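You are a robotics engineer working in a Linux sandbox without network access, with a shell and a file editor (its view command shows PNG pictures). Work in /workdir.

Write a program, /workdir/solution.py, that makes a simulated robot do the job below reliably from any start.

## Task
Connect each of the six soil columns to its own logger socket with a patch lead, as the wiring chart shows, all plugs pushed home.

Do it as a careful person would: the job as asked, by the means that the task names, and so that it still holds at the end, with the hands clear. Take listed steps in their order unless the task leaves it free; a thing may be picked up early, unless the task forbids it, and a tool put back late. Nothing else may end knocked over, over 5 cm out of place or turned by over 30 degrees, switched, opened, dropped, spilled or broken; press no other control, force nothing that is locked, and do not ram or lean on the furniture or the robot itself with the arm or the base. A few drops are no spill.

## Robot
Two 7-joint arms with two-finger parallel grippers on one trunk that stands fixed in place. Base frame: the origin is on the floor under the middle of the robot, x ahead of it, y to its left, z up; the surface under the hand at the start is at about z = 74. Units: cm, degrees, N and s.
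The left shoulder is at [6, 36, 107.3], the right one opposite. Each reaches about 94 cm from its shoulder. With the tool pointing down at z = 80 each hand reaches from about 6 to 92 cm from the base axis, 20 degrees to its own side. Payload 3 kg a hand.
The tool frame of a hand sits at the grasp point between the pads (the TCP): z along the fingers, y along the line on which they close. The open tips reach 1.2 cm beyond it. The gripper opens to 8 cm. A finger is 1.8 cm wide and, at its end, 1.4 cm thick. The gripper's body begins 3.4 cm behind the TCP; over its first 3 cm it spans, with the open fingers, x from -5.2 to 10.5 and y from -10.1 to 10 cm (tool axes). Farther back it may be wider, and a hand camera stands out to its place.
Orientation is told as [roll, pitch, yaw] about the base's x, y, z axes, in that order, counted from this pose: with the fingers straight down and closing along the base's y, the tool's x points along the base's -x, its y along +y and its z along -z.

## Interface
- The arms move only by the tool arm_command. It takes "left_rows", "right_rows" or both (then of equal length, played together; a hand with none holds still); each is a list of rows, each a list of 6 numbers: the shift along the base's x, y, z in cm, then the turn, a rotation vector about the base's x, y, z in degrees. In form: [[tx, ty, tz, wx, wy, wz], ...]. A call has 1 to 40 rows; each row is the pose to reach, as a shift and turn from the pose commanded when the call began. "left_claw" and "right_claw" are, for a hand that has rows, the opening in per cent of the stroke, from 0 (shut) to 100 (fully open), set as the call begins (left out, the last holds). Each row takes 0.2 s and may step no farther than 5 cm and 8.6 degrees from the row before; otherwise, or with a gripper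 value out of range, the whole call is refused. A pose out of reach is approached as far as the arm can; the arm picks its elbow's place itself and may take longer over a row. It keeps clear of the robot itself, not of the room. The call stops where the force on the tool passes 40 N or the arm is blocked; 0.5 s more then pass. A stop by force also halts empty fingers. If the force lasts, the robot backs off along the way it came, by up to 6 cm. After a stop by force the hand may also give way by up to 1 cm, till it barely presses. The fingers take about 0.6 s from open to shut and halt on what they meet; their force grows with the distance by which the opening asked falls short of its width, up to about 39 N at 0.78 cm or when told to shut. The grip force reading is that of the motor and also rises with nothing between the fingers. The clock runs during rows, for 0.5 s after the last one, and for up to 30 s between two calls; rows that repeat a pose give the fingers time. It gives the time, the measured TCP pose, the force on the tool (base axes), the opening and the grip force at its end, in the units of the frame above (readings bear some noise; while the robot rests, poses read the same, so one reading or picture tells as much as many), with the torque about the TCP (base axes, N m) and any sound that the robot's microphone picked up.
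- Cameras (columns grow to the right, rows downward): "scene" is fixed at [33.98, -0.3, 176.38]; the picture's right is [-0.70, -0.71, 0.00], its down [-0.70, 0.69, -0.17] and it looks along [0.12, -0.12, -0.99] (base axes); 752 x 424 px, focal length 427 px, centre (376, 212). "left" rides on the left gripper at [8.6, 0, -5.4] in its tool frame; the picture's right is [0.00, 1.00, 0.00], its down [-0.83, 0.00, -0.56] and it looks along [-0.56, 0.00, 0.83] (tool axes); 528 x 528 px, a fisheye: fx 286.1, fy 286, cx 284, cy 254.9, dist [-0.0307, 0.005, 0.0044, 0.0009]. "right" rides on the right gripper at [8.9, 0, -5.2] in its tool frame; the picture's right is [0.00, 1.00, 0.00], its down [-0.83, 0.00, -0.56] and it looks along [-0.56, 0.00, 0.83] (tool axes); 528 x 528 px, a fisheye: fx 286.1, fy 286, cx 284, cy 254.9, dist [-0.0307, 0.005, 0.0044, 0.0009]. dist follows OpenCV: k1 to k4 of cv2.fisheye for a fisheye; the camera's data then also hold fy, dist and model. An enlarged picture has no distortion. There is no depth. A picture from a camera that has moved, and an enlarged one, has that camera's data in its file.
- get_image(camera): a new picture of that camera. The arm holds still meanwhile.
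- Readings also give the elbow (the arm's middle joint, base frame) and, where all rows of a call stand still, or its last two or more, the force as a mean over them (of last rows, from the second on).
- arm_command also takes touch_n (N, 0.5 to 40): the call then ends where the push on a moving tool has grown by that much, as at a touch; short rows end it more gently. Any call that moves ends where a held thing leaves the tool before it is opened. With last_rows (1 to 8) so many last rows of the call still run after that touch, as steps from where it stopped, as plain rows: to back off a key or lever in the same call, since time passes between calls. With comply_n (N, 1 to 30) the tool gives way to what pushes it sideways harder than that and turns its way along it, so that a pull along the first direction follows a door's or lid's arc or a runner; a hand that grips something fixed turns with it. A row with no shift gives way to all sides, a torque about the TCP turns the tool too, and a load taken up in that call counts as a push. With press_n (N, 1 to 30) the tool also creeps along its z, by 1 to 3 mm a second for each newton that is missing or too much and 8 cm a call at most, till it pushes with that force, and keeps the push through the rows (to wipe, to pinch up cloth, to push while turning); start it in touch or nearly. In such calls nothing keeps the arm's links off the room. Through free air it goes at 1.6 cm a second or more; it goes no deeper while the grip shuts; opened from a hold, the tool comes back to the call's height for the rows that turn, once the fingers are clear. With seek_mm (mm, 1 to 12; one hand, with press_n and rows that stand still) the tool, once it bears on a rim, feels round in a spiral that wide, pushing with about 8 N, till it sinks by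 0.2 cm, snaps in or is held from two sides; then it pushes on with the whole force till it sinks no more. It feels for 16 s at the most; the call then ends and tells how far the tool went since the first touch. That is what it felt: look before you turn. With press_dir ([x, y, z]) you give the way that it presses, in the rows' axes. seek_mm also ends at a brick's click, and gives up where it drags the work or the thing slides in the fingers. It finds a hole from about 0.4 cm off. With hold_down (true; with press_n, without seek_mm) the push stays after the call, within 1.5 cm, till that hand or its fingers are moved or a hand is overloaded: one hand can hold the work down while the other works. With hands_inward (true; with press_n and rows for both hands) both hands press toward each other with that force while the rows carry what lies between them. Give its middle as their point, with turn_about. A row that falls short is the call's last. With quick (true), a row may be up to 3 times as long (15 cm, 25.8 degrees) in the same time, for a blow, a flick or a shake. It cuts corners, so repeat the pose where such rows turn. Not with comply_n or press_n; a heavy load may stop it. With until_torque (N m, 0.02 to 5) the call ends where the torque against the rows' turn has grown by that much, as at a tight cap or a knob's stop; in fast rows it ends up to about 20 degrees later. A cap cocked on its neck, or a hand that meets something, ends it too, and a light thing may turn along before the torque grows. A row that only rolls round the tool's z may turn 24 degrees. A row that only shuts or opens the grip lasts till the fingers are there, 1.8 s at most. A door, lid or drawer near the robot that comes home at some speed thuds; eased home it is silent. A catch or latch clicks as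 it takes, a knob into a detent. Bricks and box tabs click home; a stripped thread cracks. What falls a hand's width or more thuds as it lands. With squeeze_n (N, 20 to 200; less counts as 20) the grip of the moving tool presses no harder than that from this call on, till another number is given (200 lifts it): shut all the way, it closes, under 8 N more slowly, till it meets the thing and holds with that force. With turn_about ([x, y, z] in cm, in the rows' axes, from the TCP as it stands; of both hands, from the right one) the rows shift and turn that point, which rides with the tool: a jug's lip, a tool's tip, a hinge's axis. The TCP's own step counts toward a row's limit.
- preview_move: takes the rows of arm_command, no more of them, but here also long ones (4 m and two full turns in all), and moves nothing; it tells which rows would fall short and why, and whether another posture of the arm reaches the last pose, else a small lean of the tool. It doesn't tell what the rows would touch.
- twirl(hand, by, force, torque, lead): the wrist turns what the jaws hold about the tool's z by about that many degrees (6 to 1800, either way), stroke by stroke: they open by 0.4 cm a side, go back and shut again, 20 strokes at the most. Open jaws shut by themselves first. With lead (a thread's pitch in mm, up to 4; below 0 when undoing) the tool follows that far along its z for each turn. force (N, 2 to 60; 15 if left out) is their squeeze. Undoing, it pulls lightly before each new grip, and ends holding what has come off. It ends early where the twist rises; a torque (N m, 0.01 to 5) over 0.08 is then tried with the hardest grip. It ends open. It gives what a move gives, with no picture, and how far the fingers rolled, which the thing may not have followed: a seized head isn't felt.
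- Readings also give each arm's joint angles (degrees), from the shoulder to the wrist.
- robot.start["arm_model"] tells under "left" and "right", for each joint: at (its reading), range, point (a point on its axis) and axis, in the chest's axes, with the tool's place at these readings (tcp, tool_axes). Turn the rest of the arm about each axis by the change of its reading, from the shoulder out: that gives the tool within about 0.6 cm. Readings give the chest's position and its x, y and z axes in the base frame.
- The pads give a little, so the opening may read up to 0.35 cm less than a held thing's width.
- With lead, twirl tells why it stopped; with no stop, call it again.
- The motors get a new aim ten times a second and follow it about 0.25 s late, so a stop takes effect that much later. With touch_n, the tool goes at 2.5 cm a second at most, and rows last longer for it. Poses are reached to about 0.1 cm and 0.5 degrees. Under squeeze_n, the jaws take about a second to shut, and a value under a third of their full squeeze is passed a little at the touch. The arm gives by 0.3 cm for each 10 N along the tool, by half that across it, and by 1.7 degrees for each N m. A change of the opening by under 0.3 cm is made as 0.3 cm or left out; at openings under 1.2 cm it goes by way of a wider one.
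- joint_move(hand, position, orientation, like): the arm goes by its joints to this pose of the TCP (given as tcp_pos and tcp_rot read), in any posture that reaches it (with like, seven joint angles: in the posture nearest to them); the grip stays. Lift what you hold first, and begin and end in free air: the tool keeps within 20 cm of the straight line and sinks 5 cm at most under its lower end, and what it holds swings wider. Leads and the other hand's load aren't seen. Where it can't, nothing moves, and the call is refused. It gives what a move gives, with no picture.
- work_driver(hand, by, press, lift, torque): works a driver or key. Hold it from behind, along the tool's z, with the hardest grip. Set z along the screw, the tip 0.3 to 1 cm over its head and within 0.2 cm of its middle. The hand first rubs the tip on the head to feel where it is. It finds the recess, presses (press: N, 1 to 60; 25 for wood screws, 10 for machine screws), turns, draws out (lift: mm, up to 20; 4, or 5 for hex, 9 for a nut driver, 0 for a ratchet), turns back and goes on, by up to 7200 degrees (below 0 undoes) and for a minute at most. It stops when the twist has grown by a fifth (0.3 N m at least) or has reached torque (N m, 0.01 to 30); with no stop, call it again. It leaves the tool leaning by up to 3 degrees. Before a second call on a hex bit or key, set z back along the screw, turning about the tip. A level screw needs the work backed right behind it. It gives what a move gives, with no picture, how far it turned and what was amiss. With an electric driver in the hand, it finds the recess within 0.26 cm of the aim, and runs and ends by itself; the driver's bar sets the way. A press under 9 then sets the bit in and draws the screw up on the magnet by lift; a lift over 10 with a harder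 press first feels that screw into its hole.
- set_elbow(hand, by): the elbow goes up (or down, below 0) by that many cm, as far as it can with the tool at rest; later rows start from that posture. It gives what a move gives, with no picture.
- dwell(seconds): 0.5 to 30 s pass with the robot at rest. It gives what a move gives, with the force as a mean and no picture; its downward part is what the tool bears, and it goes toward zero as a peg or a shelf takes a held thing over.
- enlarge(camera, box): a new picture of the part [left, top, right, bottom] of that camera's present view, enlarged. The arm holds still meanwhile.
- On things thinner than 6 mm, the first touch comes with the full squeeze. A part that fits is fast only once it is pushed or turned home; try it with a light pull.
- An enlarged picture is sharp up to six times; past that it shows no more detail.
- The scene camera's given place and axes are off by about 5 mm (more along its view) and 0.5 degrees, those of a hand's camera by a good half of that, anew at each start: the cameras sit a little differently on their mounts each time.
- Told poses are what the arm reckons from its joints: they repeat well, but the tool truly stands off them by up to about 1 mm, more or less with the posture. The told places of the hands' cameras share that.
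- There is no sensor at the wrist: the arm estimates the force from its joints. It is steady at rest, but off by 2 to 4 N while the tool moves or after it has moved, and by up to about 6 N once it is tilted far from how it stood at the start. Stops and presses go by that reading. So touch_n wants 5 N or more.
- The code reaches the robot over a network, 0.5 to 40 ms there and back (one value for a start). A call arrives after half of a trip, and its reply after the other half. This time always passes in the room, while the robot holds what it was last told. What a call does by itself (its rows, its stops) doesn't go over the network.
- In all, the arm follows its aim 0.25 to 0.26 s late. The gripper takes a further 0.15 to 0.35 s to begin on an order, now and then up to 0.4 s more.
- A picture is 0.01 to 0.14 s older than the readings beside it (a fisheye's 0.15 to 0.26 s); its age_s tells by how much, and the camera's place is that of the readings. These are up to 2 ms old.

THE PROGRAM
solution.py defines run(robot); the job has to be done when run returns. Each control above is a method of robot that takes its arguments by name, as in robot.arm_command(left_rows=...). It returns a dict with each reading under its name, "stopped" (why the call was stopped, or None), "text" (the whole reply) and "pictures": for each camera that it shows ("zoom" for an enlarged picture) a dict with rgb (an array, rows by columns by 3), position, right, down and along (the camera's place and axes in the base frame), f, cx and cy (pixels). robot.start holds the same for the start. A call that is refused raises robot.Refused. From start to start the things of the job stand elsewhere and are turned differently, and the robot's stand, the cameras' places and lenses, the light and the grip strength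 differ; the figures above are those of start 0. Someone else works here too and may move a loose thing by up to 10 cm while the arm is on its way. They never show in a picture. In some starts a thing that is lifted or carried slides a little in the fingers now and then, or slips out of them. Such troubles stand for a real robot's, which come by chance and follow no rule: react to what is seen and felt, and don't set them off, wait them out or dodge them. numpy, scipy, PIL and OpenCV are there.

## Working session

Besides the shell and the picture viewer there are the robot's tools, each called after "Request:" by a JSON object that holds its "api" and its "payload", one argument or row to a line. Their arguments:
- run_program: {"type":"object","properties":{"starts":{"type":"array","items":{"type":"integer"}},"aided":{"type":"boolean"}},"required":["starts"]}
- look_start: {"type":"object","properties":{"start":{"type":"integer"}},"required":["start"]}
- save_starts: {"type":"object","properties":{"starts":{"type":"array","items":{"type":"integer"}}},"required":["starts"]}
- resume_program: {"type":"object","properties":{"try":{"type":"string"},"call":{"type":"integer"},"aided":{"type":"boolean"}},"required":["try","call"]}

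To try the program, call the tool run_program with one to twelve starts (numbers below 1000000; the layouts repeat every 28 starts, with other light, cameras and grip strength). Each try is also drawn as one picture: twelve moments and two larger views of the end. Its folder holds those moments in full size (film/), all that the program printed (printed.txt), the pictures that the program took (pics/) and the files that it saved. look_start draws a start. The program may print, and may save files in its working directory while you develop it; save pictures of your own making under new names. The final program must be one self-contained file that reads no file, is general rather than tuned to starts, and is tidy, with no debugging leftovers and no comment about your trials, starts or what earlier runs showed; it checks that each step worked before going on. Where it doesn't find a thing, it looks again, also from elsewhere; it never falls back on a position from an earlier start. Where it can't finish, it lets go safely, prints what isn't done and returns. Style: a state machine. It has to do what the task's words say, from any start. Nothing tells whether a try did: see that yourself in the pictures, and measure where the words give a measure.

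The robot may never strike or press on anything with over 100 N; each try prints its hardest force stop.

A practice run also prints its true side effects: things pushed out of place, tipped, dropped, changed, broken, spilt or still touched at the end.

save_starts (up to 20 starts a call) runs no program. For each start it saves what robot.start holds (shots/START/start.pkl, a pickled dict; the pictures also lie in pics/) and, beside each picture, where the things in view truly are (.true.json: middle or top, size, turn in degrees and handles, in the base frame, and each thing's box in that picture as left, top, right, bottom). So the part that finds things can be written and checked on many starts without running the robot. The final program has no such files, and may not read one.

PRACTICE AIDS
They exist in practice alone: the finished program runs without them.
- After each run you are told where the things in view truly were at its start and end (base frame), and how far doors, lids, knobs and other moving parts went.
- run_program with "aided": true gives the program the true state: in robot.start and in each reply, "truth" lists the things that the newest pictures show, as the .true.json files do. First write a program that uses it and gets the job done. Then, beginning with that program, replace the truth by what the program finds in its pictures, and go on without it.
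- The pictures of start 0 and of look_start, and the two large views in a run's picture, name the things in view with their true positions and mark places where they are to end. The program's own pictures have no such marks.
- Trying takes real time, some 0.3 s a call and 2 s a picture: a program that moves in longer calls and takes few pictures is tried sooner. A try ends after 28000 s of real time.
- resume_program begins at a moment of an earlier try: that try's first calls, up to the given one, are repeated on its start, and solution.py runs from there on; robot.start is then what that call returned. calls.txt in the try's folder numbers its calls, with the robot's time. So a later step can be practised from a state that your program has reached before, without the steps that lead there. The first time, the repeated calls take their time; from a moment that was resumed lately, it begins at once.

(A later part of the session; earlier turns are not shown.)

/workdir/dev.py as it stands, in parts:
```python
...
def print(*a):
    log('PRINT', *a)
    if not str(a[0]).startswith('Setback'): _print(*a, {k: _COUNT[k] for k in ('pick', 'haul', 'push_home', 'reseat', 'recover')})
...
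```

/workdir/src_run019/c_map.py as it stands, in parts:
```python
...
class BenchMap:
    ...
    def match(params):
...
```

Request:
{"api": "run_program", "payload": {
  "starts": [78,79,80,81,82,83,84,85,86,87,88,89]
}}

```text
start 78: the program ran to its end; ended at 1005 s after 417 calls; force stops 0; side effects: none; picture: runs/019_start78/film.png
truly, at the start (base frame, cm): red patch lead middle [47.2, 11.9, 74.3]; red jack plug middle [45.6, -2.8, 74.6], turned 83.0 degrees; red jack plug middle [49.6, -2.7, 74.6], turned 76.0 degrees; yellow patch lead middle [41.6, -37.2, 74.1]; yellow jack plug middle [44.1, -22.7, 74.6], turned -104.0 degrees; yellow jack plug middle [47.9, -23.9, 74.6], turned -15.0 degrees; green patch lead middle [61.0, 22.2, 74.3]; green jack plug middle [55.3, 8.5, 74.6], turned 86.0 degrees; green jack plug middle [59.1, 7.6, 74.6], turned -105.0 degrees; blue patch lead middle [55.4, -34.1, 74.4]; blue jack plug middle [51.9, -19.9, 74.6], turned -91.0 degrees; blue jack plug middle [56.2, -19.2, 74.6], turned -85.0 degrees; purple patch lead middle [61.7, 13.9, 74.4]; purple jack plug middle [63.0, -1.0, 74.6], turned 145.0 degrees; purple jack plug middle [66.6, 0.6, 74.6], turned 103.0 degrees; orange patch lead middle [55.6, -23.0, 74.3]
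truly, at the end (base frame, cm): red patch lead middle [57.0, 11.0, 76.1]; red jack plug middle [70.9, 2.2, 78.5], turned -26.0 degrees; red jack plug middle [70.9, 19.5, 78.5], turned 136.0 degrees; yellow patch lead middle [57.0, -25.0, 76.1]; yellow jack plug middle [70.9, -16.3, 78.5], turned -173.0 degrees; yellow jack plug middle [70.9, -33.5, 78.5], turned 22.0 degrees; green patch lead middle [59.4, 11.3, 76.2]; green jack plug middle [70.9, -5.2, 78.5], turned -30.0 degrees; green jack plug middle [70.9, 28.0, 78.5], turned 164.0 degrees; blue patch lead middle [58.2, -14.8, 75.4]; blue jack plug middle [70.9, -1.5, 78.5], turned 73.0 degrees; blue jack plug middle [70.8, -25.0, 78.5], turned -28.0 degrees; purple patch lead middle [59.7, -0.7, 76.2]; purple jack plug middle [70.9, 11.0, 78.5], turned -163.0 degrees; purple jack plug middle [70.9, -12.5, 78.5], turned -69.0 degrees; orange patch lead middle [61.8, -25.4, 76.4]
All six columns are connected. {'pick': 12, 'haul': 3, 'push_home': 14, 'reseat': 2, 'recover': 0}

start 79: the program ran to its end; ended at 1331 s after 521 calls; force stops 0; side effects: none; picture: runs/019_start79/film.png
truly, at the start (base frame, cm): red patch lead middle [60.8, 9.1, 74.4]; red jack plug middle [50.5, -1.4, 74.6], turned 22.0 degrees; red jack plug middle [53.7, -3.8, 74.6], turned 37.0 degrees; yellow patch lead middle [51.2, -39.2, 74.3]; yellow jack plug middle [51.4, -24.4, 74.6], turned 107.0 degrees; yellow jack plug middle [55.3, -25.0, 74.6], turned 51.0 degrees; green patch lead middle [58.1, 10.1, 74.4]; green jack plug middle [58.7, -4.6, 74.6], turned -78.0 degrees; green jack plug middle [62.6, -3.9, 74.6], turned 136.0 degrees; blue patch lead middle [59.5, -25.8, 74.3]; blue jack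 plug middle [56.1, -11.5, 74.6], turned 86.0 degrees; blue jack plug middle [60.1, -11.1, 74.6], turned 99.0 degrees; purple patch lead middle [76.2, 16.7, 77.3]; purple jack plug middle [69.4, 5.6, 74.6], turned -106.0 degrees; purple jack plug middle [72.7, 3.4, 74.6], turned -123.0 degrees; orange patch lead middle [71.9, -38.3, 74.3]
truly, at the end (base frame, cm): red patch lead middle [68.1, 6.4, 77.1]; red jack plug middle [75.9, 14.5, 78.5], turned -116.0 degrees; red jack plug middle [75.8, -2.7, 78.5], turned 149.0 degrees; yellow patch lead middle [62.8, -30.5, 76.7]; yellow jack plug middle [75.9, -21.2, 78.5], turned -90.0 degrees; green patch lead middle [64.4, 6.4, 75.9]; green jack plug middle [75.9, -10.1, 78.5], turned 110.0 degrees; green jack plug middle [75.9, 23.0, 78.5], turned -107.0 degrees; blue patch lead middle [62.8, -18.3, 75.6]; blue jack plug middle [75.9, -6.5, 78.5], turned -60.0 degrees; blue jack plug middle [75.9, -30.0, 78.5], turned 23.0 degrees; purple patch lead middle [63.8, -4.3, 76.4]; purple jack plug middle [75.8, -17.6, 78.5], turned -41.0 degrees; purple jack plug middle [75.9, 6.0, 78.5], turned 175.0 degrees; orange patch lead middle [64.6, -30.6, 75.8]; orange jack plug middle [75.9, -13.9, 78.5], turned -57.0 degrees
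All six columns are connected. {'pick': 14, 'haul': 10, 'push_home': 13, 'reseat': 1, 'recover': 5}

start 80: the program ran to its end; ended at 1075 s after 452 calls; force stops 0; side effects: none; picture: runs/019_start80/film.png
truly, at the start (base frame, cm): red patch lead middle [49.2, 7.9, 74.3]; red jack plug middle [46.2, -6.5, 74.6], turned 77.0 degrees; red jack plug middle [50.2, -6.8, 74.6], turned 70.0 degrees; yellow patch lead middle [51.1, -43.1, 74.3]; yellow jack plug middle [46.5, -29.1, 74.6], turned 125.0 degrees; yellow jack plug middle [50.4, -28.4, 74.6], turned 71.0 degrees; green patch lead middle [57.0, 16.0, 74.4]; green jack plug middle [54.7, 1.6, 74.6], turned -171.0 degrees; green jack plug middle [58.7, 1.2, 74.6], turned -97.0 degrees; blue patch lead middle [54.7, -36.4, 74.3]; blue jack plug middle [51.5, -21.7, 74.6], turned 113.0 degrees; blue jack plug middle [55.5, -22.4, 74.6], turned 23.0 degrees; purple patch lead middle [61.6, 7.2, 74.3]; purple jack plug middle [64.2, -8.0, 74.6], turned 113.0 degrees; purple jack plug middle [67.5, -5.4, 74.6], turned -20.0 degrees; orange patch lead middle [65.2, -43.8, 74.3]
truly, at the end (base frame, cm): red patch lead middle [57.0, 6.3, 76.2]; red jack plug middle [70.9, -2.8, 78.5], turned -15.0 degrees; red jack plug middle [70.9, 14.5, 78.5], turned -102.0 degrees; yellow patch lead middle [56.9, -30.2, 76.2]; yellow jack plug middle [70.8, -21.2, 78.5], turned -129.0 degrees; yellow jack plug middle [70.9, -38.5, 78.5], turned 42.0 degrees; green patch lead middle [57.8, -5.5, 75.6]; green jack plug middle [70.9, -17.6, 78.5], turned 144.0 degrees; green jack plug middle [70.9, 6.0, 78.5], turned -141.0 degrees; blue patch lead middle [57.9, -19.1, 75.9]; blue jack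 plug middle [70.9, -6.5, 78.5], turned -57.0 degrees; blue jack plug middle [70.9, -30.0, 78.5], turned -8.0 degrees; purple patch lead middle [59.5, 6.1, 76.5]; purple jack plug middle [70.9, -10.1, 78.5], turned 136.0 degrees; purple jack plug middle [70.9, 23.0, 78.5], turned -113.0 degrees; orange patch lead middle [61.9, -30.4, 77.0]
All six columns are connected. {'pick': 13, 'haul': 3, 'push_home': 15, 'reseat': 3, 'recover': 1}

start 81: the program ran to its end; ended at 1415 s after 556 calls; force stops 1, the hardest at 40 N; side effects: none; picture: runs/019_start81/film.png
truly, at the start (base frame, cm): red patch lead middle [49.7, 10.8, 74.5]; red jack plug middle [45.2, -2.4, 74.6], turned 50.0 degrees; red jack plug middle [48.8, -4.1, 74.6], turned 80.0 degrees; yellow patch lead middle [42.2, -35.3, 74.1]; yellow jack plug middle [46.9, -21.3, 74.6], turned -27.0 degrees; yellow jack plug middle [50.5, -23.1, 74.6], turned -23.0 degrees; green patch lead middle [50.1, 18.4, 74.3]; green jack plug middle [53.4, 4.0, 74.6], turned 112.0 degrees; green jack plug middle [57.1, 5.4, 74.6], turned 158.0 degrees; blue patch lead middle [56.5, -35.3, 74.3]; blue jack plug middle [54.5, -20.7, 74.6], turned 81.0 degrees; blue jack plug middle [58.5, -20.7, 74.6], turned 93.0 degrees; purple patch lead middle [60.8, 12.9, 74.3]; purple jack plug middle [66.5, -0.8, 74.6], turned 151.0 degrees; purple jack plug middle [69.9, 1.3, 74.6], turned 95.0 degrees; orange patch lead middle [63.2, -28.8, 74.3]
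truly, at the end (base frame, cm): red patch lead middle [61.6, 13.0, 77.7]; red jack plug middle [70.8, 28.0, 78.5], turned 90.0 degrees; red jack plug middle [70.8, -5.2, 78.5], turned -101.0 degrees; yellow patch lead middle [57.5, -24.7, 75.8]; yellow jack plug middle [70.9, -16.3, 78.5], turned -146.0 degrees; yellow jack plug middle [70.9, -33.5, 78.5], turned 2.0 degrees; green patch lead middle [56.9, 11.1, 76.6]; green jack plug middle [70.9, 2.2, 78.5], turned -26.0 degrees; green jack plug middle [70.9, 19.5, 78.5], turned -120.0 degrees; blue patch lead middle [58.1, -15.5, 76.1]; blue jack plug middle [70.9, -1.5, 78.5], turned 6.0 degrees; blue jack plug middle [70.9, -25.0, 78.5], turned -19.0 degrees; purple patch lead middle [58.3, -0.1, 76.9]; purple jack plug middle [70.8, -12.6, 78.5], turned -90.0 degrees; purple jack plug middle [70.9, 11.0, 78.5], turned -99.0 degrees; orange patch lead middle [59.8, -26.2, 76.3]
All six columns are connected. {'pick': 15, 'haul': 8, 'push_home': 14, 'reseat': 2, 'recover': 3}

start 82: the program ran to its end; ended at 1105 s after 453 calls; force stops 0; side effects: none; picture: runs/019_start82/film.png
truly, at the start (base frame, cm): red patch lead middle [49.0, 16.0, 74.4]; red jack plug middle [47.9, 1.2, 74.6], turned 161.0 degrees; red jack plug middle [51.8, 1.5, 74.6], turned -88.0 degrees; yellow patch lead middle [48.1, -40.2, 74.2]; yellow jack plug middle [51.6, -25.9, 74.6], turned -13.0 degrees; yellow jack plug middle [55.3, -27.4, 74.6], turned -15.0 degrees; green patch lead middle [54.0, 6.4, 74.3]; green jack plug middle [56.4, -8.2, 74.6], turned 107.0 degrees; green jack plug middle [60.3, -6.9, 74.6], turned 144.0 degrees; blue patch lead middle [58.6, -29.7, 74.3]; blue jack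 plug middle [53.7, -15.6, 74.6], turned 121.0 degrees; blue jack plug middle [57.7, -15.4, 74.6], turned 72.0 degrees; purple patch lead middle [71.5, 6.7, 74.3]; purple jack plug middle [70.8, -8.1, 74.6], turned 126.0 degrees; purple jack plug middle [74.8, -7.7, 74.6], turned 70.0 degrees; orange patch lead middle [70.0, -33.5, 74.3]
truly, at the end (base frame, cm): red patch lead middle [65.6, 7.8, 75.7]; red jack plug middle [75.9, -10.1, 78.5], turned -97.0 degrees; red jack plug middle [75.9, 23.0, 78.5], turned -107.0 degrees; yellow patch lead middle [64.3, -28.3, 77.3]; yellow jack plug middle [75.9, -38.5, 78.5], turned 53.0 degrees; yellow jack plug middle [75.9, -21.3, 78.5], turned -90.0 degrees; green patch lead middle [62.3, 4.9, 76.1]; green jack plug middle [75.9, -2.8, 78.5], turned -43.0 degrees; green jack plug middle [75.9, 14.5, 78.5], turned -99.0 degrees; blue patch lead middle [68.7, -21.9, 77.7]; blue jack plug middle [75.9, -6.5, 78.5], turned 72.0 degrees; blue jack plug middle [75.9, -30.0, 78.5], turned 77.0 degrees; purple patch lead middle [63.9, -1.9, 75.9]; purple jack plug middle [75.8, -17.5, 78.5], turned -87.0 degrees; purple jack plug middle [75.9, 6.0, 78.5], turned -131.0 degrees; orange patch lead middle [64.6, -31.5, 76.1]
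All six columns are connected. {'pick': 13, 'haul': 6, 'push_home': 12, 'reseat': 0, 'recover': 3}

start 83: the program ran to its end; ended at 1082 s after 423 calls; force stops 0; side effects: none; picture: runs/019_start83/film.png
truly, at the start (base frame, cm): red patch lead middle [37.3, 8.9, 74.2]; red jack plug middle [39.0, -5.7, 74.6], turned -174.0 degrees; red jack plug middle [42.9, -4.7, 74.6], turned -174.0 degrees; yellow patch lead middle [38.2, -39.3, 74.2]; yellow jack plug middle [39.4, -24.2, 74.6], turned 12.0 degrees; yellow jack plug middle [43.2, -25.8, 74.6], turned 21.0 degrees; green patch lead middle [45.8, 1.8, 74.3]; green jack plug middle [45.0, -13.2, 74.6], turned 76.0 degrees; green jack plug middle [48.8, -12.0, 74.6], turned 146.0 degrees; blue patch lead middle [45.2, -41.9, 74.3]; blue jack plug middle [47.2, -27.3, 74.6], turned -82.0 degrees; blue jack plug middle [51.1, -28.4, 74.6], turned 78.0 degrees; purple patch lead middle [64.8, -1.0, 74.3]; purple jack plug middle [61.5, -14.4, 74.6], turned 13.0 degrees; purple jack plug middle [65.2, -16.0, 74.6], turned 103.0 degrees; orange patch lead middle [61.7, -40.0, 74.3]
truly, at the end (base frame, cm): red patch lead middle [52.0, 1.0, 76.1]; red jack plug middle [65.9, -7.8, 78.5], turned -21.0 degrees; red jack plug middle [65.9, 9.5, 78.5], turned -100.0 degrees; yellow patch lead middle [52.0, -35.0, 76.1]; yellow jack plug middle [65.9, -26.2, 78.5], turned -157.0 degrees; yellow jack plug middle [65.9, -43.5, 78.5], turned 70.0 degrees; green patch lead middle [54.4, 2.2, 76.0]; green jack plug middle [65.9, -15.1, 78.5], turned -104.0 degrees; green jack plug middle [65.9, 18.0, 78.5], turned 169.0 degrees; blue patch lead middle [52.8, -23.4, 75.9]; blue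 jack plug middle [65.9, -11.5, 78.5], turned -65.0 degrees; blue jack plug middle [65.9, -35.0, 78.5], turned -80.0 degrees; purple patch lead middle [52.9, -11.8, 75.8]; purple jack plug middle [65.9, -22.5, 78.5], turned -107.0 degrees; purple jack plug middle [65.9, 1.0, 78.5], turned -105.0 degrees; orange patch lead middle [54.2, -35.4, 76.3]
All six columns are connected. {'pick': 12, 'haul': 4, 'push_home': 13, 'reseat': 1, 'recover': 0}

start 84: the program ran to its end; ended at 997 s after 399 calls; force stops 0; side effects: none; picture: runs/019_start84/film.png
truly, at the start (base frame, cm): red patch lead middle [42.8, 5.6, 74.3]; red jack plug middle [38.5, -8.5, 74.6], turned 82.0 degrees; red jack plug middle [42.5, -9.1, 74.6], turned -121.0 degrees; yellow patch lead middle [34.9, -39.2, 73.4]; yellow jack plug middle [40.4, -25.5, 74.6], turned -68.0 degrees; yellow jack plug middle [43.9, -27.5, 74.6], turned -46.0 degrees; green patch lead middle [46.3, 5.1, 74.5]; green jack plug middle [48.8, -10.7, 74.6], turned 157.0 degrees; green jack plug middle [52.4, -6.5, 74.6], turned 2.0 degrees; blue patch lead middle [46.1, -35.1, 74.3]; blue jack plug middle [47.3, -20.1, 74.6], turned 107.0 degrees; blue jack plug middle [50.9, -21.9, 74.6], turned 18.0 degrees; purple patch lead middle [61.0, 8.2, 74.3]; purple jack plug middle [59.7, -6.5, 74.6], turned 124.0 degrees; purple jack plug middle [63.7, -6.3, 74.6], turned 68.0 degrees; orange patch lead middle [63.5, -40.0, 74.3]
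truly, at the end (base frame, cm): red patch lead middle [53.8, 7.1, 76.3]; red jack plug middle [65.9, 14.5, 78.5], turned -173.0 degrees; red jack plug middle [65.9, -2.8, 78.5], turned -7.0 degrees; yellow patch lead middle [52.0, -30.0, 76.3]; yellow jack plug middle [65.9, -21.3, 78.5], turned -133.0 degrees; yellow jack plug middle [65.9, -38.5, 78.5], turned 72.0 degrees; green patch lead middle [52.8, -5.6, 75.7]; green jack plug middle [65.9, -17.6, 78.5], turned 171.0 degrees; green jack plug middle [65.9, 6.0, 78.5], turned -149.0 degrees; blue patch lead middle [52.9, -18.9, 75.9]; blue jack plug middle [65.9, -6.5, 78.5], turned -71.0 degrees; blue jack plug middle [65.9, -30.0, 78.5], turned 54.0 degrees; purple patch lead middle [54.4, 6.4, 75.9]; purple jack plug middle [65.9, -10.2, 78.5], turned -107.0 degrees; purple jack plug middle [65.9, 23.0, 78.5], turned -175.0 degrees; orange patch lead middle [57.4, -31.1, 76.5]
All six columns are connected. {'pick': 12, 'haul': 4, 'push_home': 12, 'reseat': 0, 'recover': 0}

start 85: the program ran to its end; ended at 979 s after 401 calls; force stops 0; side effects: none; picture: runs/019_start85/film.png
truly, at the start (base frame, cm): red patch lead middle [45.0, 15.0, 74.3]; red jack plug middle [43.5, -0.3, 74.6], turned 87.0 degrees; red jack plug middle [47.0, 1.2, 74.6], turned -64.0 degrees; yellow patch lead middle [39.7, -41.4, 73.2]; yellow jack plug middle [45.8, -28.1, 74.6], turned -114.0 degrees; yellow jack plug middle [49.2, -30.3, 74.6], turned -72.0 degrees; green patch lead middle [53.0, 7.1, 74.3]; green jack plug middle [53.8, -7.4, 74.6], turned -59.0 degrees; green jack plug middle [57.9, -7.1, 74.6], turned 114.0 degrees; blue patch lead middle [58.8, -30.0, 74.3]; blue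 jack plug middle [52.9, -17.1, 74.6], turned 164.0 degrees; blue jack plug middle [56.4, -15.2, 74.6], turned 102.0 degrees; purple patch lead middle [60.1, 10.3, 74.3]; purple jack plug middle [62.4, -4.3, 74.6], turned 138.0 degrees; purple jack plug middle [66.3, -3.1, 74.6], turned 82.0 degrees; orange patch lead middle [65.1, -39.6, 74.3]
truly, at the end (base frame, cm): red patch lead middle [57.0, 6.2, 76.1]; red jack plug middle [70.9, -2.8, 78.5], turned -52.0 degrees; red jack plug middle [70.9, 14.5, 78.5], turned -121.0 degrees; yellow patch lead middle [57.0, -30.0, 76.1]; yellow jack plug middle [70.9, -21.3, 78.5], turned -157.0 degrees; yellow jack plug middle [70.9, -38.5, 78.5], turned 60.0 degrees; green patch lead middle [57.7, -5.5, 76.0]; green jack plug middle [70.9, -17.5, 78.5], turned 105.0 degrees; green jack plug middle [70.9, 6.0, 78.5], turned -120.0 degrees; blue patch lead middle [57.9, -17.3, 75.8]; blue jack plug middle [70.9, -6.5, 78.5], turned -72.0 degrees; blue jack plug middle [70.9, -30.0, 78.5], turned 28.0 degrees; purple patch lead middle [59.3, 6.5, 76.1]; purple jack plug middle [70.9, -10.2, 78.5], turned -148.0 degrees; purple jack plug middle [70.9, 23.0, 78.5], turned -177.0 degrees; orange patch lead middle [59.2, -30.3, 76.0]
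All six columns are connected. {'pick': 12, 'haul': 3, 'push_home': 13, 'reseat': 1, 'recover': 0}

start 86: the program ran to its end; ended at 1250 s after 574 calls; force stops 1, the hardest at 41 N; side effects: wj yellow lead a on the floor; wj yellow lead b on the floor; picture: runs/019_start86/film.png
truly, at the start (base frame, cm): red patch lead middle [51.0, 27.0, 74.3]; red jack plug middle [49.6, 12.3, 74.6], turned 84.0 degrees; red jack plug middle [53.6, 12.5, 74.6], turned 77.0 degrees; yellow patch lead middle [46.4, -14.8, 74.1]; yellow jack plug middle [49.6, -0.4, 74.6], turned -107.0 degrees; yellow jack plug middle [53.4, -1.8, 74.6], turned -17.0 degrees; green patch lead middle [61.2, 30.1, 74.3]; green jack plug middle [60.0, 15.3, 74.6], turned 100.0 degrees; green jack plug middle [64.0, 15.6, 74.6], turned 136.0 degrees; blue patch lead middle [62.8, -13.5, 74.3]; blue jack plug middle [57.5, 0.2, 74.6], turned 94.0 degrees; blue jack plug middle [61.4, 1.2, 74.6], turned 106.0 degrees; purple patch lead middle [74.7, 20.7, 74.3]; purple jack plug middle [70.9, 7.5, 74.6], turned -23.0 degrees; purple jack plug middle [74.5, 5.7, 74.6], turned 81.0 degrees; orange patch lead middle [73.7, -20.2, 74.3]
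truly, at the end (base frame, cm): red patch lead middle [62.0, 21.0, 76.1]; red jack plug middle [75.9, 12.2, 78.5], turned -42.0 degrees; red jack plug middle [75.9, 29.5, 78.5], turned -133.0 degrees; yellow patch lead middle [42.0, 3.1, 0.3]; yellow jack plug middle [44.2, -13.7, 0.6], turned -147.0 degrees; yellow jack plug middle [26.2, -4.2, 0.6], turned 159.0 degrees; green patch lead middle [64.3, 21.4, 76.1]; green jack plug middle [75.9, 4.8, 78.5], turned -76.0 degrees; green jack plug middle [75.9, 38.0, 78.5], turned -178.0 degrees; blue patch lead middle [63.0, -3.3, 75.9]; blue jack plug middle [75.9, 8.5, 78.5], turned -59.0 degrees; blue jack plug middle [75.9, -15.0, 78.5], turned -69.0 degrees; purple patch lead middle [62.8, 8.0, 76.0]; purple jack plug middle [75.8, -2.6, 78.5], turned -89.0 degrees; purple jack plug middle [75.9, 21.0, 78.5], turned 136.0 degrees; orange patch lead middle [64.5, -14.9, 76.3]
Not connected: columns [5], counted from the left. {'pick': 10, 'haul': 16, 'push_home': 12, 'reseat': 2, 'recover': 12}

start 87: the program ran to its end; ended at 1047 s after 417 calls; force stops 0; side effects: none; picture: runs/019_start87/film.png
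truly, at the start (base frame, cm): red patch lead middle [47.2, 3.3, 74.3]; red jack plug middle [45.0, -11.3, 74.6], turned 79.0 degrees; red jack plug middle [49.0, -11.3, 74.6], turned 119.0 degrees; yellow patch lead middle [41.1, -38.0, 74.0]; yellow jack plug middle [44.4, -23.6, 74.6], turned -42.0 degrees; yellow jack plug middle [48.2, -25.1, 74.6], turned -17.0 degrees; green patch lead middle [56.1, 9.9, 74.3]; green jack plug middle [50.0, -4.0, 74.6], turned 38.0 degrees; green jack plug middle [55.3, -4.5, 74.6], turned -113.0 degrees; blue patch lead middle [55.5, -35.2, 74.3]; blue jack plug middle [52.5, -21.2, 74.6], turned 171.0 degrees; blue jack plug middle [56.5, -20.1, 74.6], turned 136.0 degrees; purple patch lead middle [59.5, -0.2, 74.3]; purple jack plug middle [60.4, -14.9, 74.6], turned 136.0 degrees; purple jack plug middle [64.3, -14.2, 74.6], turned 35.0 degrees; orange patch lead middle [58.0, -38.2, 74.4]
truly, at the end (base frame, cm): red patch lead middle [57.0, 1.0, 76.1]; red jack plug middle [70.9, -7.8, 78.5], turned -62.0 degrees; red jack plug middle [70.9, 9.5, 78.5], turned -109.0 degrees; yellow patch lead middle [57.5, -35.6, 77.6]; yellow jack plug middle [70.9, -26.3, 78.5], turned -94.0 degrees; yellow jack plug middle [70.9, -43.5, 78.5], turned -101.0 degrees; green patch lead middle [62.1, -11.3, 75.9]; green jack plug middle [70.9, -22.6, 78.5], turned -82.0 degrees; green jack plug middle [70.9, 1.0, 78.5], turned -114.0 degrees; blue patch lead middle [59.5, -35.4, 75.9]; blue jack plug middle [70.9, -18.9, 78.5], turned -10.0 degrees; blue jack plug middle [70.9, -52.0, 78.5], turned 54.0 degrees; purple patch lead middle [59.4, 1.5, 75.9]; purple jack plug middle [70.9, -15.2, 78.5], turned -87.0 degrees; purple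 jack plug middle [70.9, 18.0, 78.5], turned -153.0 degrees; orange patch lead middle [57.7, -23.6, 75.7]
All six columns are connected. {'pick': 12, 'haul': 4, 'push_home': 13, 'reseat': 1, 'recover': 0}

start 88: the program ran to its end; ended at 1330 s after 533 calls; force stops 0; side effects: none; picture: runs/019_start88/film.png
truly, at the start (base frame, cm): red patch lead middle [41.7, 24.5, 74.3]; red jack plug middle [42.4, 9.8, 74.6], turned 92.0 degrees; red jack plug middle [46.3, 10.5, 74.6], turned 85.0 degrees; yellow patch lead middle [49.6, -32.7, 74.3]; yellow jack plug middle [46.2, -18.3, 74.6], turned 121.0 degrees; yellow jack plug middle [50.1, -17.9, 74.6], turned 65.0 degrees; green patch lead middle [52.1, 14.9, 74.3]; green jack plug middle [46.0, 1.5, 74.6], turned 81.0 degrees; green jack plug middle [49.8, 0.3, 74.6], turned 116.0 degrees; blue patch lead middle [61.4, -29.8, 74.3]; blue jack plug middle [58.6, -15.3, 74.6], turned -66.0 degrees; blue jack plug middle [62.6, -15.0, 74.6], turned 119.0 degrees; purple patch lead middle [62.5, 20.7, 74.3]; purple jack plug middle [57.6, 6.8, 74.6], turned 109.0 degrees; purple jack plug middle [61.5, 5.9, 74.6], turned 53.0 degrees; orange patch lead middle [58.6, -17.3, 74.3]
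truly, at the end (base frame, cm): red patch lead middle [52.0, 16.1, 76.2]; red jack plug middle [65.9, 7.2, 78.5], turned -70.0 degrees; red jack plug middle [65.9, 24.5, 78.5], turned 143.0 degrees; yellow patch lead middle [53.2, -20.3, 76.2]; yellow jack plug middle [65.9, -28.5, 78.5], turned 85.0 degrees; yellow jack plug middle [65.9, -11.3, 78.5], turned -106.0 degrees; green patch lead middle [52.7, 4.1, 75.9]; green jack plug middle [65.9, -7.6, 78.5], turned -112.0 degrees; green jack plug middle [65.9, 16.0, 78.5], turned -123.0 degrees; blue patch lead middle [54.4, -20.6, 76.1]; blue jack plug middle [65.9, -3.9, 78.5], turned 43.0 degrees; blue jack plug middle [65.9, -37.0, 78.5], turned 73.0 degrees; purple patch lead middle [54.8, 17.5, 76.9]; purple jack plug middle [65.9, 33.0, 78.5], turned 100.0 degrees; purple jack plug middle [65.9, -0.1, 78.5], turned 90.0 degrees; orange patch lead middle [52.7, -8.2, 75.7]
All six columns are connected. {'pick': 14, 'haul': 6, 'push_home': 16, 'reseat': 4, 'recover': 2}

start 89: the program ran to its end; ended at 1029 s after 401 calls; force stops 0; side effects: none; picture: runs/019_start89/film.png
truly, at the start (base frame, cm): red patch lead middle [51.8, 17.9, 74.3]; red jack plug middle [50.4, 3.3, 74.6], turned 84.0 degrees; red jack plug middle [54.4, 3.4, 74.6], turned 77.0 degrees; yellow patch lead middle [48.2, -34.8, 74.2]; yellow jack plug middle [49.9, -20.1, 74.6], turned 11.0 degrees; yellow jack plug middle [53.7, -21.1, 74.6], turned 9.0 degrees; green patch lead middle [63.9, 6.8, 74.3]; green jack plug middle [56.9, -6.2, 74.6], turned 70.0 degrees; green jack plug middle [60.7, -7.6, 74.6], turned 109.0 degrees; blue patch lead middle [61.6, -35.2, 74.3]; blue jack plug middle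 [57.6, -21.0, 74.6], turned 89.0 degrees; blue jack plug middle [61.5, -20.4, 74.6], turned 101.0 degrees; purple patch lead middle [73.0, 12.2, 74.5]; purple jack plug middle [66.7, -1.1, 74.6], turned 88.0 degrees; purple jack plug middle [70.6, -2.1, 74.6], turned 78.0 degrees; orange patch lead middle [70.6, -35.3, 74.3]
truly, at the end (base frame, cm): red patch lead middle [62.1, 7.2, 76.2]; red jack plug middle [75.9, -2.8, 78.5], turned -62.0 degrees; red jack plug middle [75.9, 14.5, 78.5], turned -114.0 degrees; yellow patch lead middle [62.0, -29.4, 76.0]; yellow jack plug middle [75.9, -21.3, 78.5], turned 141.0 degrees; yellow jack plug middle [75.8, -38.5, 78.5], turned -1.0 degrees; green patch lead middle [62.7, -5.9, 75.9]; green jack plug middle [75.9, -17.6, 78.5], turned 179.0 degrees; green jack plug middle [75.9, 6.0, 78.5], turned -116.0 degrees; blue patch lead middle [62.7, -18.6, 76.0]; blue jack plug middle [75.7, -6.5, 78.5], turned -71.0 degrees; blue jack plug middle [75.9, -30.0, 78.5], turned 7.0 degrees; purple patch lead middle [66.5, 7.2, 76.8]; purple jack plug middle [75.9, -10.1, 78.5], turned 89.0 degrees; purple jack plug middle [75.9, 23.0, 78.5], turned 91.0 degrees; orange patch lead middle [64.3, -30.0, 76.1]
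All six columns are connected. {'pick': 12, 'haul': 4, 'push_home': 12, 'reseat': 0, 'recover': 0}
```

```bash
cd /workdir; python3 st.py 019_start86; for s in 78 80 88 89 83 85; do echo "--- $s"; grep -h "push_home\|insert n5 {'press\|^   shortfall\|== reseat" runs/019_start$s/log.txt | grep -v "^== push" | sed 's/{.press_n[^}]*}//; s/stopped in row 5 (\w* hand).*touch://' | cut -c1-150 | python3 -c "
import sys,re
o=''
for l in sys.stdin:
    l=re.sub(r'\s+',' ',l.strip())
    m=re.match(r'#(\d+) t\d+ (.) (\w+) n(\d+) -> \[ ?([-\d.]+) +([-\d.]+) +([-\d.]+) ?\] y(\S+) t(\S+) F (\[[^\]]*\])',l)
    if m:
        if m[3]=='insert': o+=f'\n#{m[1]} {m[2]} y{m[6]} x{m[5]}'+('S' if 'SNAP' in l else '')
        elif m[4]=='8': o+=f' | {m[5]} {m[10]}'+('S' if 'SNAP' in l else '')
    elif l.startswith('short'): o+=' '+l[9:]
    else: o+=' RESEAT'+l.split()[4]
print(o)"; done
```

```text
##### 019_start86

@33 pick bl9 (-15,-2,103°,.70) ff ok
@55 pick bl1 (-19,-5,81°,.74) f ok
@80 haul or11 [69,-8,121°] [72,-6,122°]  r L26 h0.3
@96 pick or11 (-17,-20,155°,.85) ff ok
@120 pick or3 (-22,-22,99°,.89) f FORCE138 ok
@120 reseat or3 [55,-19,99°] f ok
@166 haul ye10 [49,-1,69°] [53,-2,73°] Cf r L5 h0.7
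@190 haul ye10   !!197 there is no place to take the yellow cable
@207 haul ye10   !!214 there is no place to take the yellow cable
@224 haul ye10   !!231 there is no place to take the yellow cable
@241 haul ye10   !!248 there is no place to take the yellow cable
@253 haul pu8 [71,8,-118°] [75,6,-117°]  l L28 h0.2
@268 pick pu8 (-17,4,-132°,.81) ff ok
@290 pick pu4 (-23,5,-113°,.86) f ok
@290 reseat pu4 [54,8,-112°] f ok
@328 haul gr6 [60,15,-88°] [65,16,-89°] f l L27 h0.2
@343 pick gr6 (-15,19,-91°,.86) ff ok
@366 pick gr2 (-22,19,-90°,.88) f ok
@388 pick re7 (-22,9,-84°,.85) ff ok
@412 pick re0 (-27,10,-89°,.78) f ok
@443 haul ye10   !!450 there is no place to take the yellow cable
@460 haul ye10   !!467 there is no place to take the yellow cable
@477 haul ye10   !!484 there is no place to take the yellow cable
@494 haul ye10   !!501 there is no place to take the yellow cable
@513 haul ye10   !!520 there is no place to take the yellow cable
@530 haul ye10   !!537 there is no place to take the yellow cable
@547 haul ye10   !!554 there is no place to take the yellow cable
@564 haul ye10   !!571 there is no place to take the yellow cable
--- 78

#45 r y-24.9 x69.76S | 69.78 [-22.1 -0.3 1.1]  0.23
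#67 r y-1.43 x69.82S | 69.83 [-24.3 -1.4 3.7]  0.23
#105 r y-41.9 x69.81S | 69.82 [-24. 1.5 2.1]  0.08
#144 r y-8.76 x69.4 | 69.41 [-21.4 1.2 2. ] | 69.42 [-25.6 0.1 3. ] | 69.42 [-26.9 1.1 1.6] | 69.42 [-28.9 2.1 1.8] | 69.43 [-33.1 1. 3.1]  0.68 RESEAT3 | 69.58 [-20.4 2. 2.5] | 69.83 [-17.5 4.9 -0.6] | 69.98 [-23.8 3.9 -0.3]S  0.18
#185 r y-33.42 x69.81S | 69.81 [-21.9 1.1 1.9]  0.13
#208 r y-16.15 x69.75S | 69.75 [-21.6 -0.6 1.7]  0.18
#247 l y10.99 x69.81S | 69.83 [-23.5 -0.4 2.3]  0.13
#269 l y-12.63 x69.44 | 69.45 [-23.8 2.6 2.4] | 69.46 [-27.2 3.1 1.5] | 69.46 [-32.4 3.4 2.1] | 69.47 [-36.4 4.9 2.9] | 69.47 [-36.9 3.2 1. ]  0.58 RESEAT4 | 69.63 [-18. 2.1 0.7] | 69.67 [-20. 2.4 -0.2] | 69.89 [-18.9 3.1 0.1] | 70.06 [-22.7 3.5 1. ]S  0.13
#314 l y28. x69.92S | 69.94 [-22.2 1.1 0.7]  0.18
#337 l y-5.17 x69.85S | 69.86 [-23.3 2.5 1.5]  0.13
#359 l y19.51 x69.9S | 69.91 [-23.9 0.7 1.6]  0.13
#382 l y2.23 x69.94S | 69.95 [-23.4 3.3 0.7]  0.13  0.13  0.13  0.18  0.18  0.18  0.13  0.13  0.28  0.13  0.18  0.18  0.23
--- 80

#47 l y6. x69.94 | 69.95 [-26.3 -0.5 2.5]  0.23
#71 r y-17.64 x69.75 | 69.76 [-23.2 2.3 2.3]  0.13
#109 l y22.99 x69.92 | 69.92 [-24.9 0.2 3.1]  0.18
#134 l y-10.17 x70.29 | 70.29 [-32.1 2.9 3. ]  0.23
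#172 l y14.47 x69.99 | 70.01 [-25.2 0.8 -1. ]  0.23
#194 l y-2.7 x69.58 | 69.59 [-26.6 2.8 0.4] | 69.59 [-29.2 2.2 1. ] | 69.6 [-32. 1.8 1.6] | 69.6 [-34.4 2.6 0.5] | 69.61 [-37.4 2. 0.9]  0.68 RESEAT0 | 69.73 [-23.4 0.7 2.4] | 69.73 [-26.6 0.1 1.9] | 69.99 [-21.6 -0.7 -1.3] | 70.14 [-30.3 0.2 -3.6]S  0.18
#237 r y-30.1 x69.78 | 69.78 [-24.8 1.9 1.2]  0.18
#260 r y-6.54 x69.86 | 69.86 [-24.9 1.6 1.7]  0.08
#313 r y-47.11 x69.69 | 69.71 [-24. 2.4 2. ]  0.18
#336 r y-13.98 x69.7 | 69.71 [-25.3 0.9 0.5] | 69.72 [-28.2 0.8 1. ] | 69.72 [-32.3 2.7 0. ] | 69.73 [-35.3 2.3 0.7] | 69.73 [-38.1 2.1 1.6]  0.48 RESEAT3 | 70.16 [-10.6 3.3 -1.3]S | 70.17 [-25.4 1.6 -1.2]  0.13
#376 r y-38.61 x69.78 | 69.79 [-23.9 1.7 1.6]  0.18
#399 r y-21.32 x69.46 | 69.47 [-23.3 2.7 1.4] | 69.47 [-25.6 2.8 0. ] | 69.48 [-28.7 2.8 0.7] | 69.48 [-31.7 2.8 1.3] | 69.48 [-34.7 2.8 2. ]  0.48 RESEAT5 | 69.78 [-22.6 3.2 0. ] | 69.94 [-21.2 2.8 -0.8] | 70.06 [-25. 2. -1.6]S  0.23  0.23  0.18  0.18  0.23  0.18  0.13  0.13  0.23  0.18  0.23  0.23  0.23
--- 88

#75 r y-20.06 x65.01S | 65.01 [-23. 1.2 -1.1]  0.18
#98 r y3.56 x65.11S | 65.12 [-27. 0.2 2. ]  0.18
#138 r y-37.11 x64.69 | 64.69 [-24. -0.1 -2. ] | 64.7 [-25.6 -0.4 -3.6] | 64.7 [-29.3 1.3 -2.3] | 64.71 [-31.4 1.3 -4. ] | 64.71 [-34. 0.8 -3. ]  0.53 RESEAT11 | 64.75 [-19.1 3. 0.3] | 65. [-15.8 2.5 -3.1] | 65.15 [-19.7 3.4 -5. ]S  0.13
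#178 r y-3.86 x65.04S | 65.05 [-25.2 1.3 0.3]  0.18
#216 r y-28.58 x65.15S | 65.16 [-23.6 0.6 -1.3]  0.13
#239 r y-11.29 x65.16S | 65.17 [-24.1 1.8 -1.5]  0.18
#264 l y16.01 x64.85S | 64.86 [-24.9 1.4 -0.7]  0.23
#287 l y-7.6 x64.81S | 64.82 [-25.8 4.3 1.3]  0.23
#326 l y33.05 x64.52 | 64.57 [-27.9 -11.9 -9.5] | 64.58 [-31. -12.3 -10.8] | 64.58 [-34. -12.8 -10.2] | 64.59 [-37.2 -11.6 -11.4] | 64.59 [-36.9 -11.5 -11.4]  0.58 RESEAT6 | 65.07 [-12.5 2.6 -1.2]S | 65.08 [-24.8 2.9 -1.1]  0.28
#381 l y-0.18 x64.46 | 64.47 [-24.9 4.1 -0.2] | 64.47 [-29.9 4.3 0.5] | 64.48 [-31.8 4. -0.9] | 64.48 [-34.3 4.1 -0.5] | 64.48 [-36.9 4.1 0.3]  0.98 RESEAT2 | 64.61 [-16.7 2.4 -2. ] | 65.01 [-14.1 0.1 -2.6]S | 65.03 [-29.7 3. 0.4]  0.28
#423 l y24.5 x64.91S | 64.92 [-25. 0.5 -0.3]  0.23
#481 l y7.19 x64.56 | 64.56 [-24.1 1.1 -1.8] | 64.57 [-26.6 1. -1.1] | 64.57 [-29.8 2.3 -2.1] | 64.58 [-32.3 2.2 -1.5] | 64.58 [-37.5 2.1 -0.6]  0.63 RESEAT0 | 65.05 [-14.5 2.3 -1.6]S | 65.12 [-21.2 3. -1.8]  0.18  0.23  0.23  0.23  0.23  0.28  0.28  0.23  0.18  0.23  0.23  0.23  0.28
--- 89

#47 l y5.97 x75.18S | 75.19 [-28.6 3.5 1.3]  0.18
#71 r y-17.57 x75.07S | 75.08 [-26.2 -1.6 3.3]  0.23
#112 l y22.98 x74.92S | 74.94 [-22.5 0. 1. ]  0.18
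#134 l y-10.18 x75.14S | 75.16 [-30.9 5.5 2.3]  0.23
#174 l y14.49 x75.05S | 75.06 [-23.5 0.6 1.9]  0.18
#196 l y-2.79 x75.03S | 75.05 [-25.7 2.2 2.2]  0.18
#220 r y-30.06 x74.91S | 74.91 [-25.5 0.6 1.1]  0.18
#243 r y-6.5 x74.47 | 74.49 [-20.9 0. 2.7] | 74.5 [-24.1 -1.3 3.1] | 74.75 [-19.8 0. -0.3]S  0.33
#283 r y-47.04 x74.86S | 74.86 [-23.6 0.5 3.2]  0.28
#305 r y-13.89 x74.86S | 74.86 [-25.5 0.4 3.7]  0.18
#344 r y-38.55 x74.99S | 75.01 [-23.1 0.5 0.4]  0.23
#366 r y-21.32 x74.88S | 74.89 [-25.8 1. 4. ]  0.23  0.23  0.33  0.28  0.23  0.23  0.28  0.28  0.38  0.23  0.23  0.23  0.23
--- 83

#66 l y0.94 x65.04S | 65.05 [-20.9 -0.2 0.8]  0.18
#90 r y-22.54 x64.45 | 64.46 [-24.9 -0.2 0.3] | 64.47 [-26.9 0. -1. ] | 64.47 [-29.6 -0.1 -0.2] | 64.48 [-31.9 0.2 -1.7] | 64.48 [-34.7 0.1 -1. ]  0.58 RESEAT4 | 64.94 [-9.4 2.2 -1.6]S | 65.05 [-17.4 2.5 -0.6]  0.23
#146 l y17.98 x65.01S | 65.01 [-24.6 -1.3 0.5]  0.28
#169 l y-15.18 x64.95S | 64.96 [-23.4 0.5 1.2]  0.13
#192 l y9.48 x65.S | 65.01 [-23.5 -1.3 0.9]  0.18
#214 l y-7.8 x64.93S | 64.93 [-25.9 3. 2.6]  0.13
#238 r y-34.88 x64.95S | 64.95 [-26.1 -0.3 2.2]  0.18
#261 r y-11.4 x64.81S | 64.81 [-26.2 -0.3 1.7]  0.28
#304 r y-51.95 x65.68S | 65.69 [-26.4 -0.4 0.6]  0.18
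#327 r y-18.83 x64.91S | 64.92 [-25.5 -1.6 2.5]  0.23
#365 r y-43.46 x64.97S | 64.99 [-22.6 -1.1 2.1]  0.18
#388 r y-26.27 x64.8S | 64.81 [-24.9 -0.9 -0.3]  0.13  0.28  0.23  0.23  0.23  0.23  0.23  0.23  0.18  0.18  0.28  0.23  0.23
--- 85

#46 r y-30.04 x69.77S | 69.77 [-22.2 1.7 0.9]  0.13
#68 r y-6.41 x69.82S | 69.83 [-25.6 0.3 1.7]  0.28
#106 r y-47.03 x69.78 | 69.79 [-19.5 0.4 -0.2] | 69.8 [-22.7 -0.3 -1.3] | 69.8 [-25.3 0.4 -0.4] | 69.81 [-28.6 -0.4 -1.1] | 69.81 [-28.3 -0.5 -1.3]  0.18
#132 r y-13.87 x69.86S | 69.87 [-22. -0.5 0.4]  0.28
#155 r y-38.53 x69.85S | 69.85 [-23.5 0. 0.2]  0.08
#178 r y-21.23 x69.7S | 69.71 [-21. 1. 0.4]  0.23
#203 l y5.99 x70.04S | 70.04 [-25.8 0.2 1.6]  0.23
#227 r y-17.54 x69.62S | 69.63 [-22. 0.6 1.5]  0.23
#267 l y23. x70.03S | 70.03 [-23.8 2.2 0.6]  0.38
#289 l y-10.15 x69.99S | 70. [-27.8 2.9 1.2]  0.18
#327 l y14.44 x69.64 | 69.65 [-22. 0.6 1.2] | 69.65 [-24.4 0. -0.1] | 69.66 [-27.2 1.2 1. ] | 69.66 [-27.9 -0.2 1. ] | 69.66 [-30.8 -0.8 0. ]  0.83 RESEAT7 | 70.07 [-8.8 -0.6 0. ]S | 70.21 [-16.8 -0.8 0.3]  0.33
#366 l y-2.76 x70.06S | 70.07 [-26.3 5.2 0.3]  0.23  0.18  0.18  0.28  0.33  0.43  0.23  0.13  0.18  0.18  0.23  0.23  0.33
```

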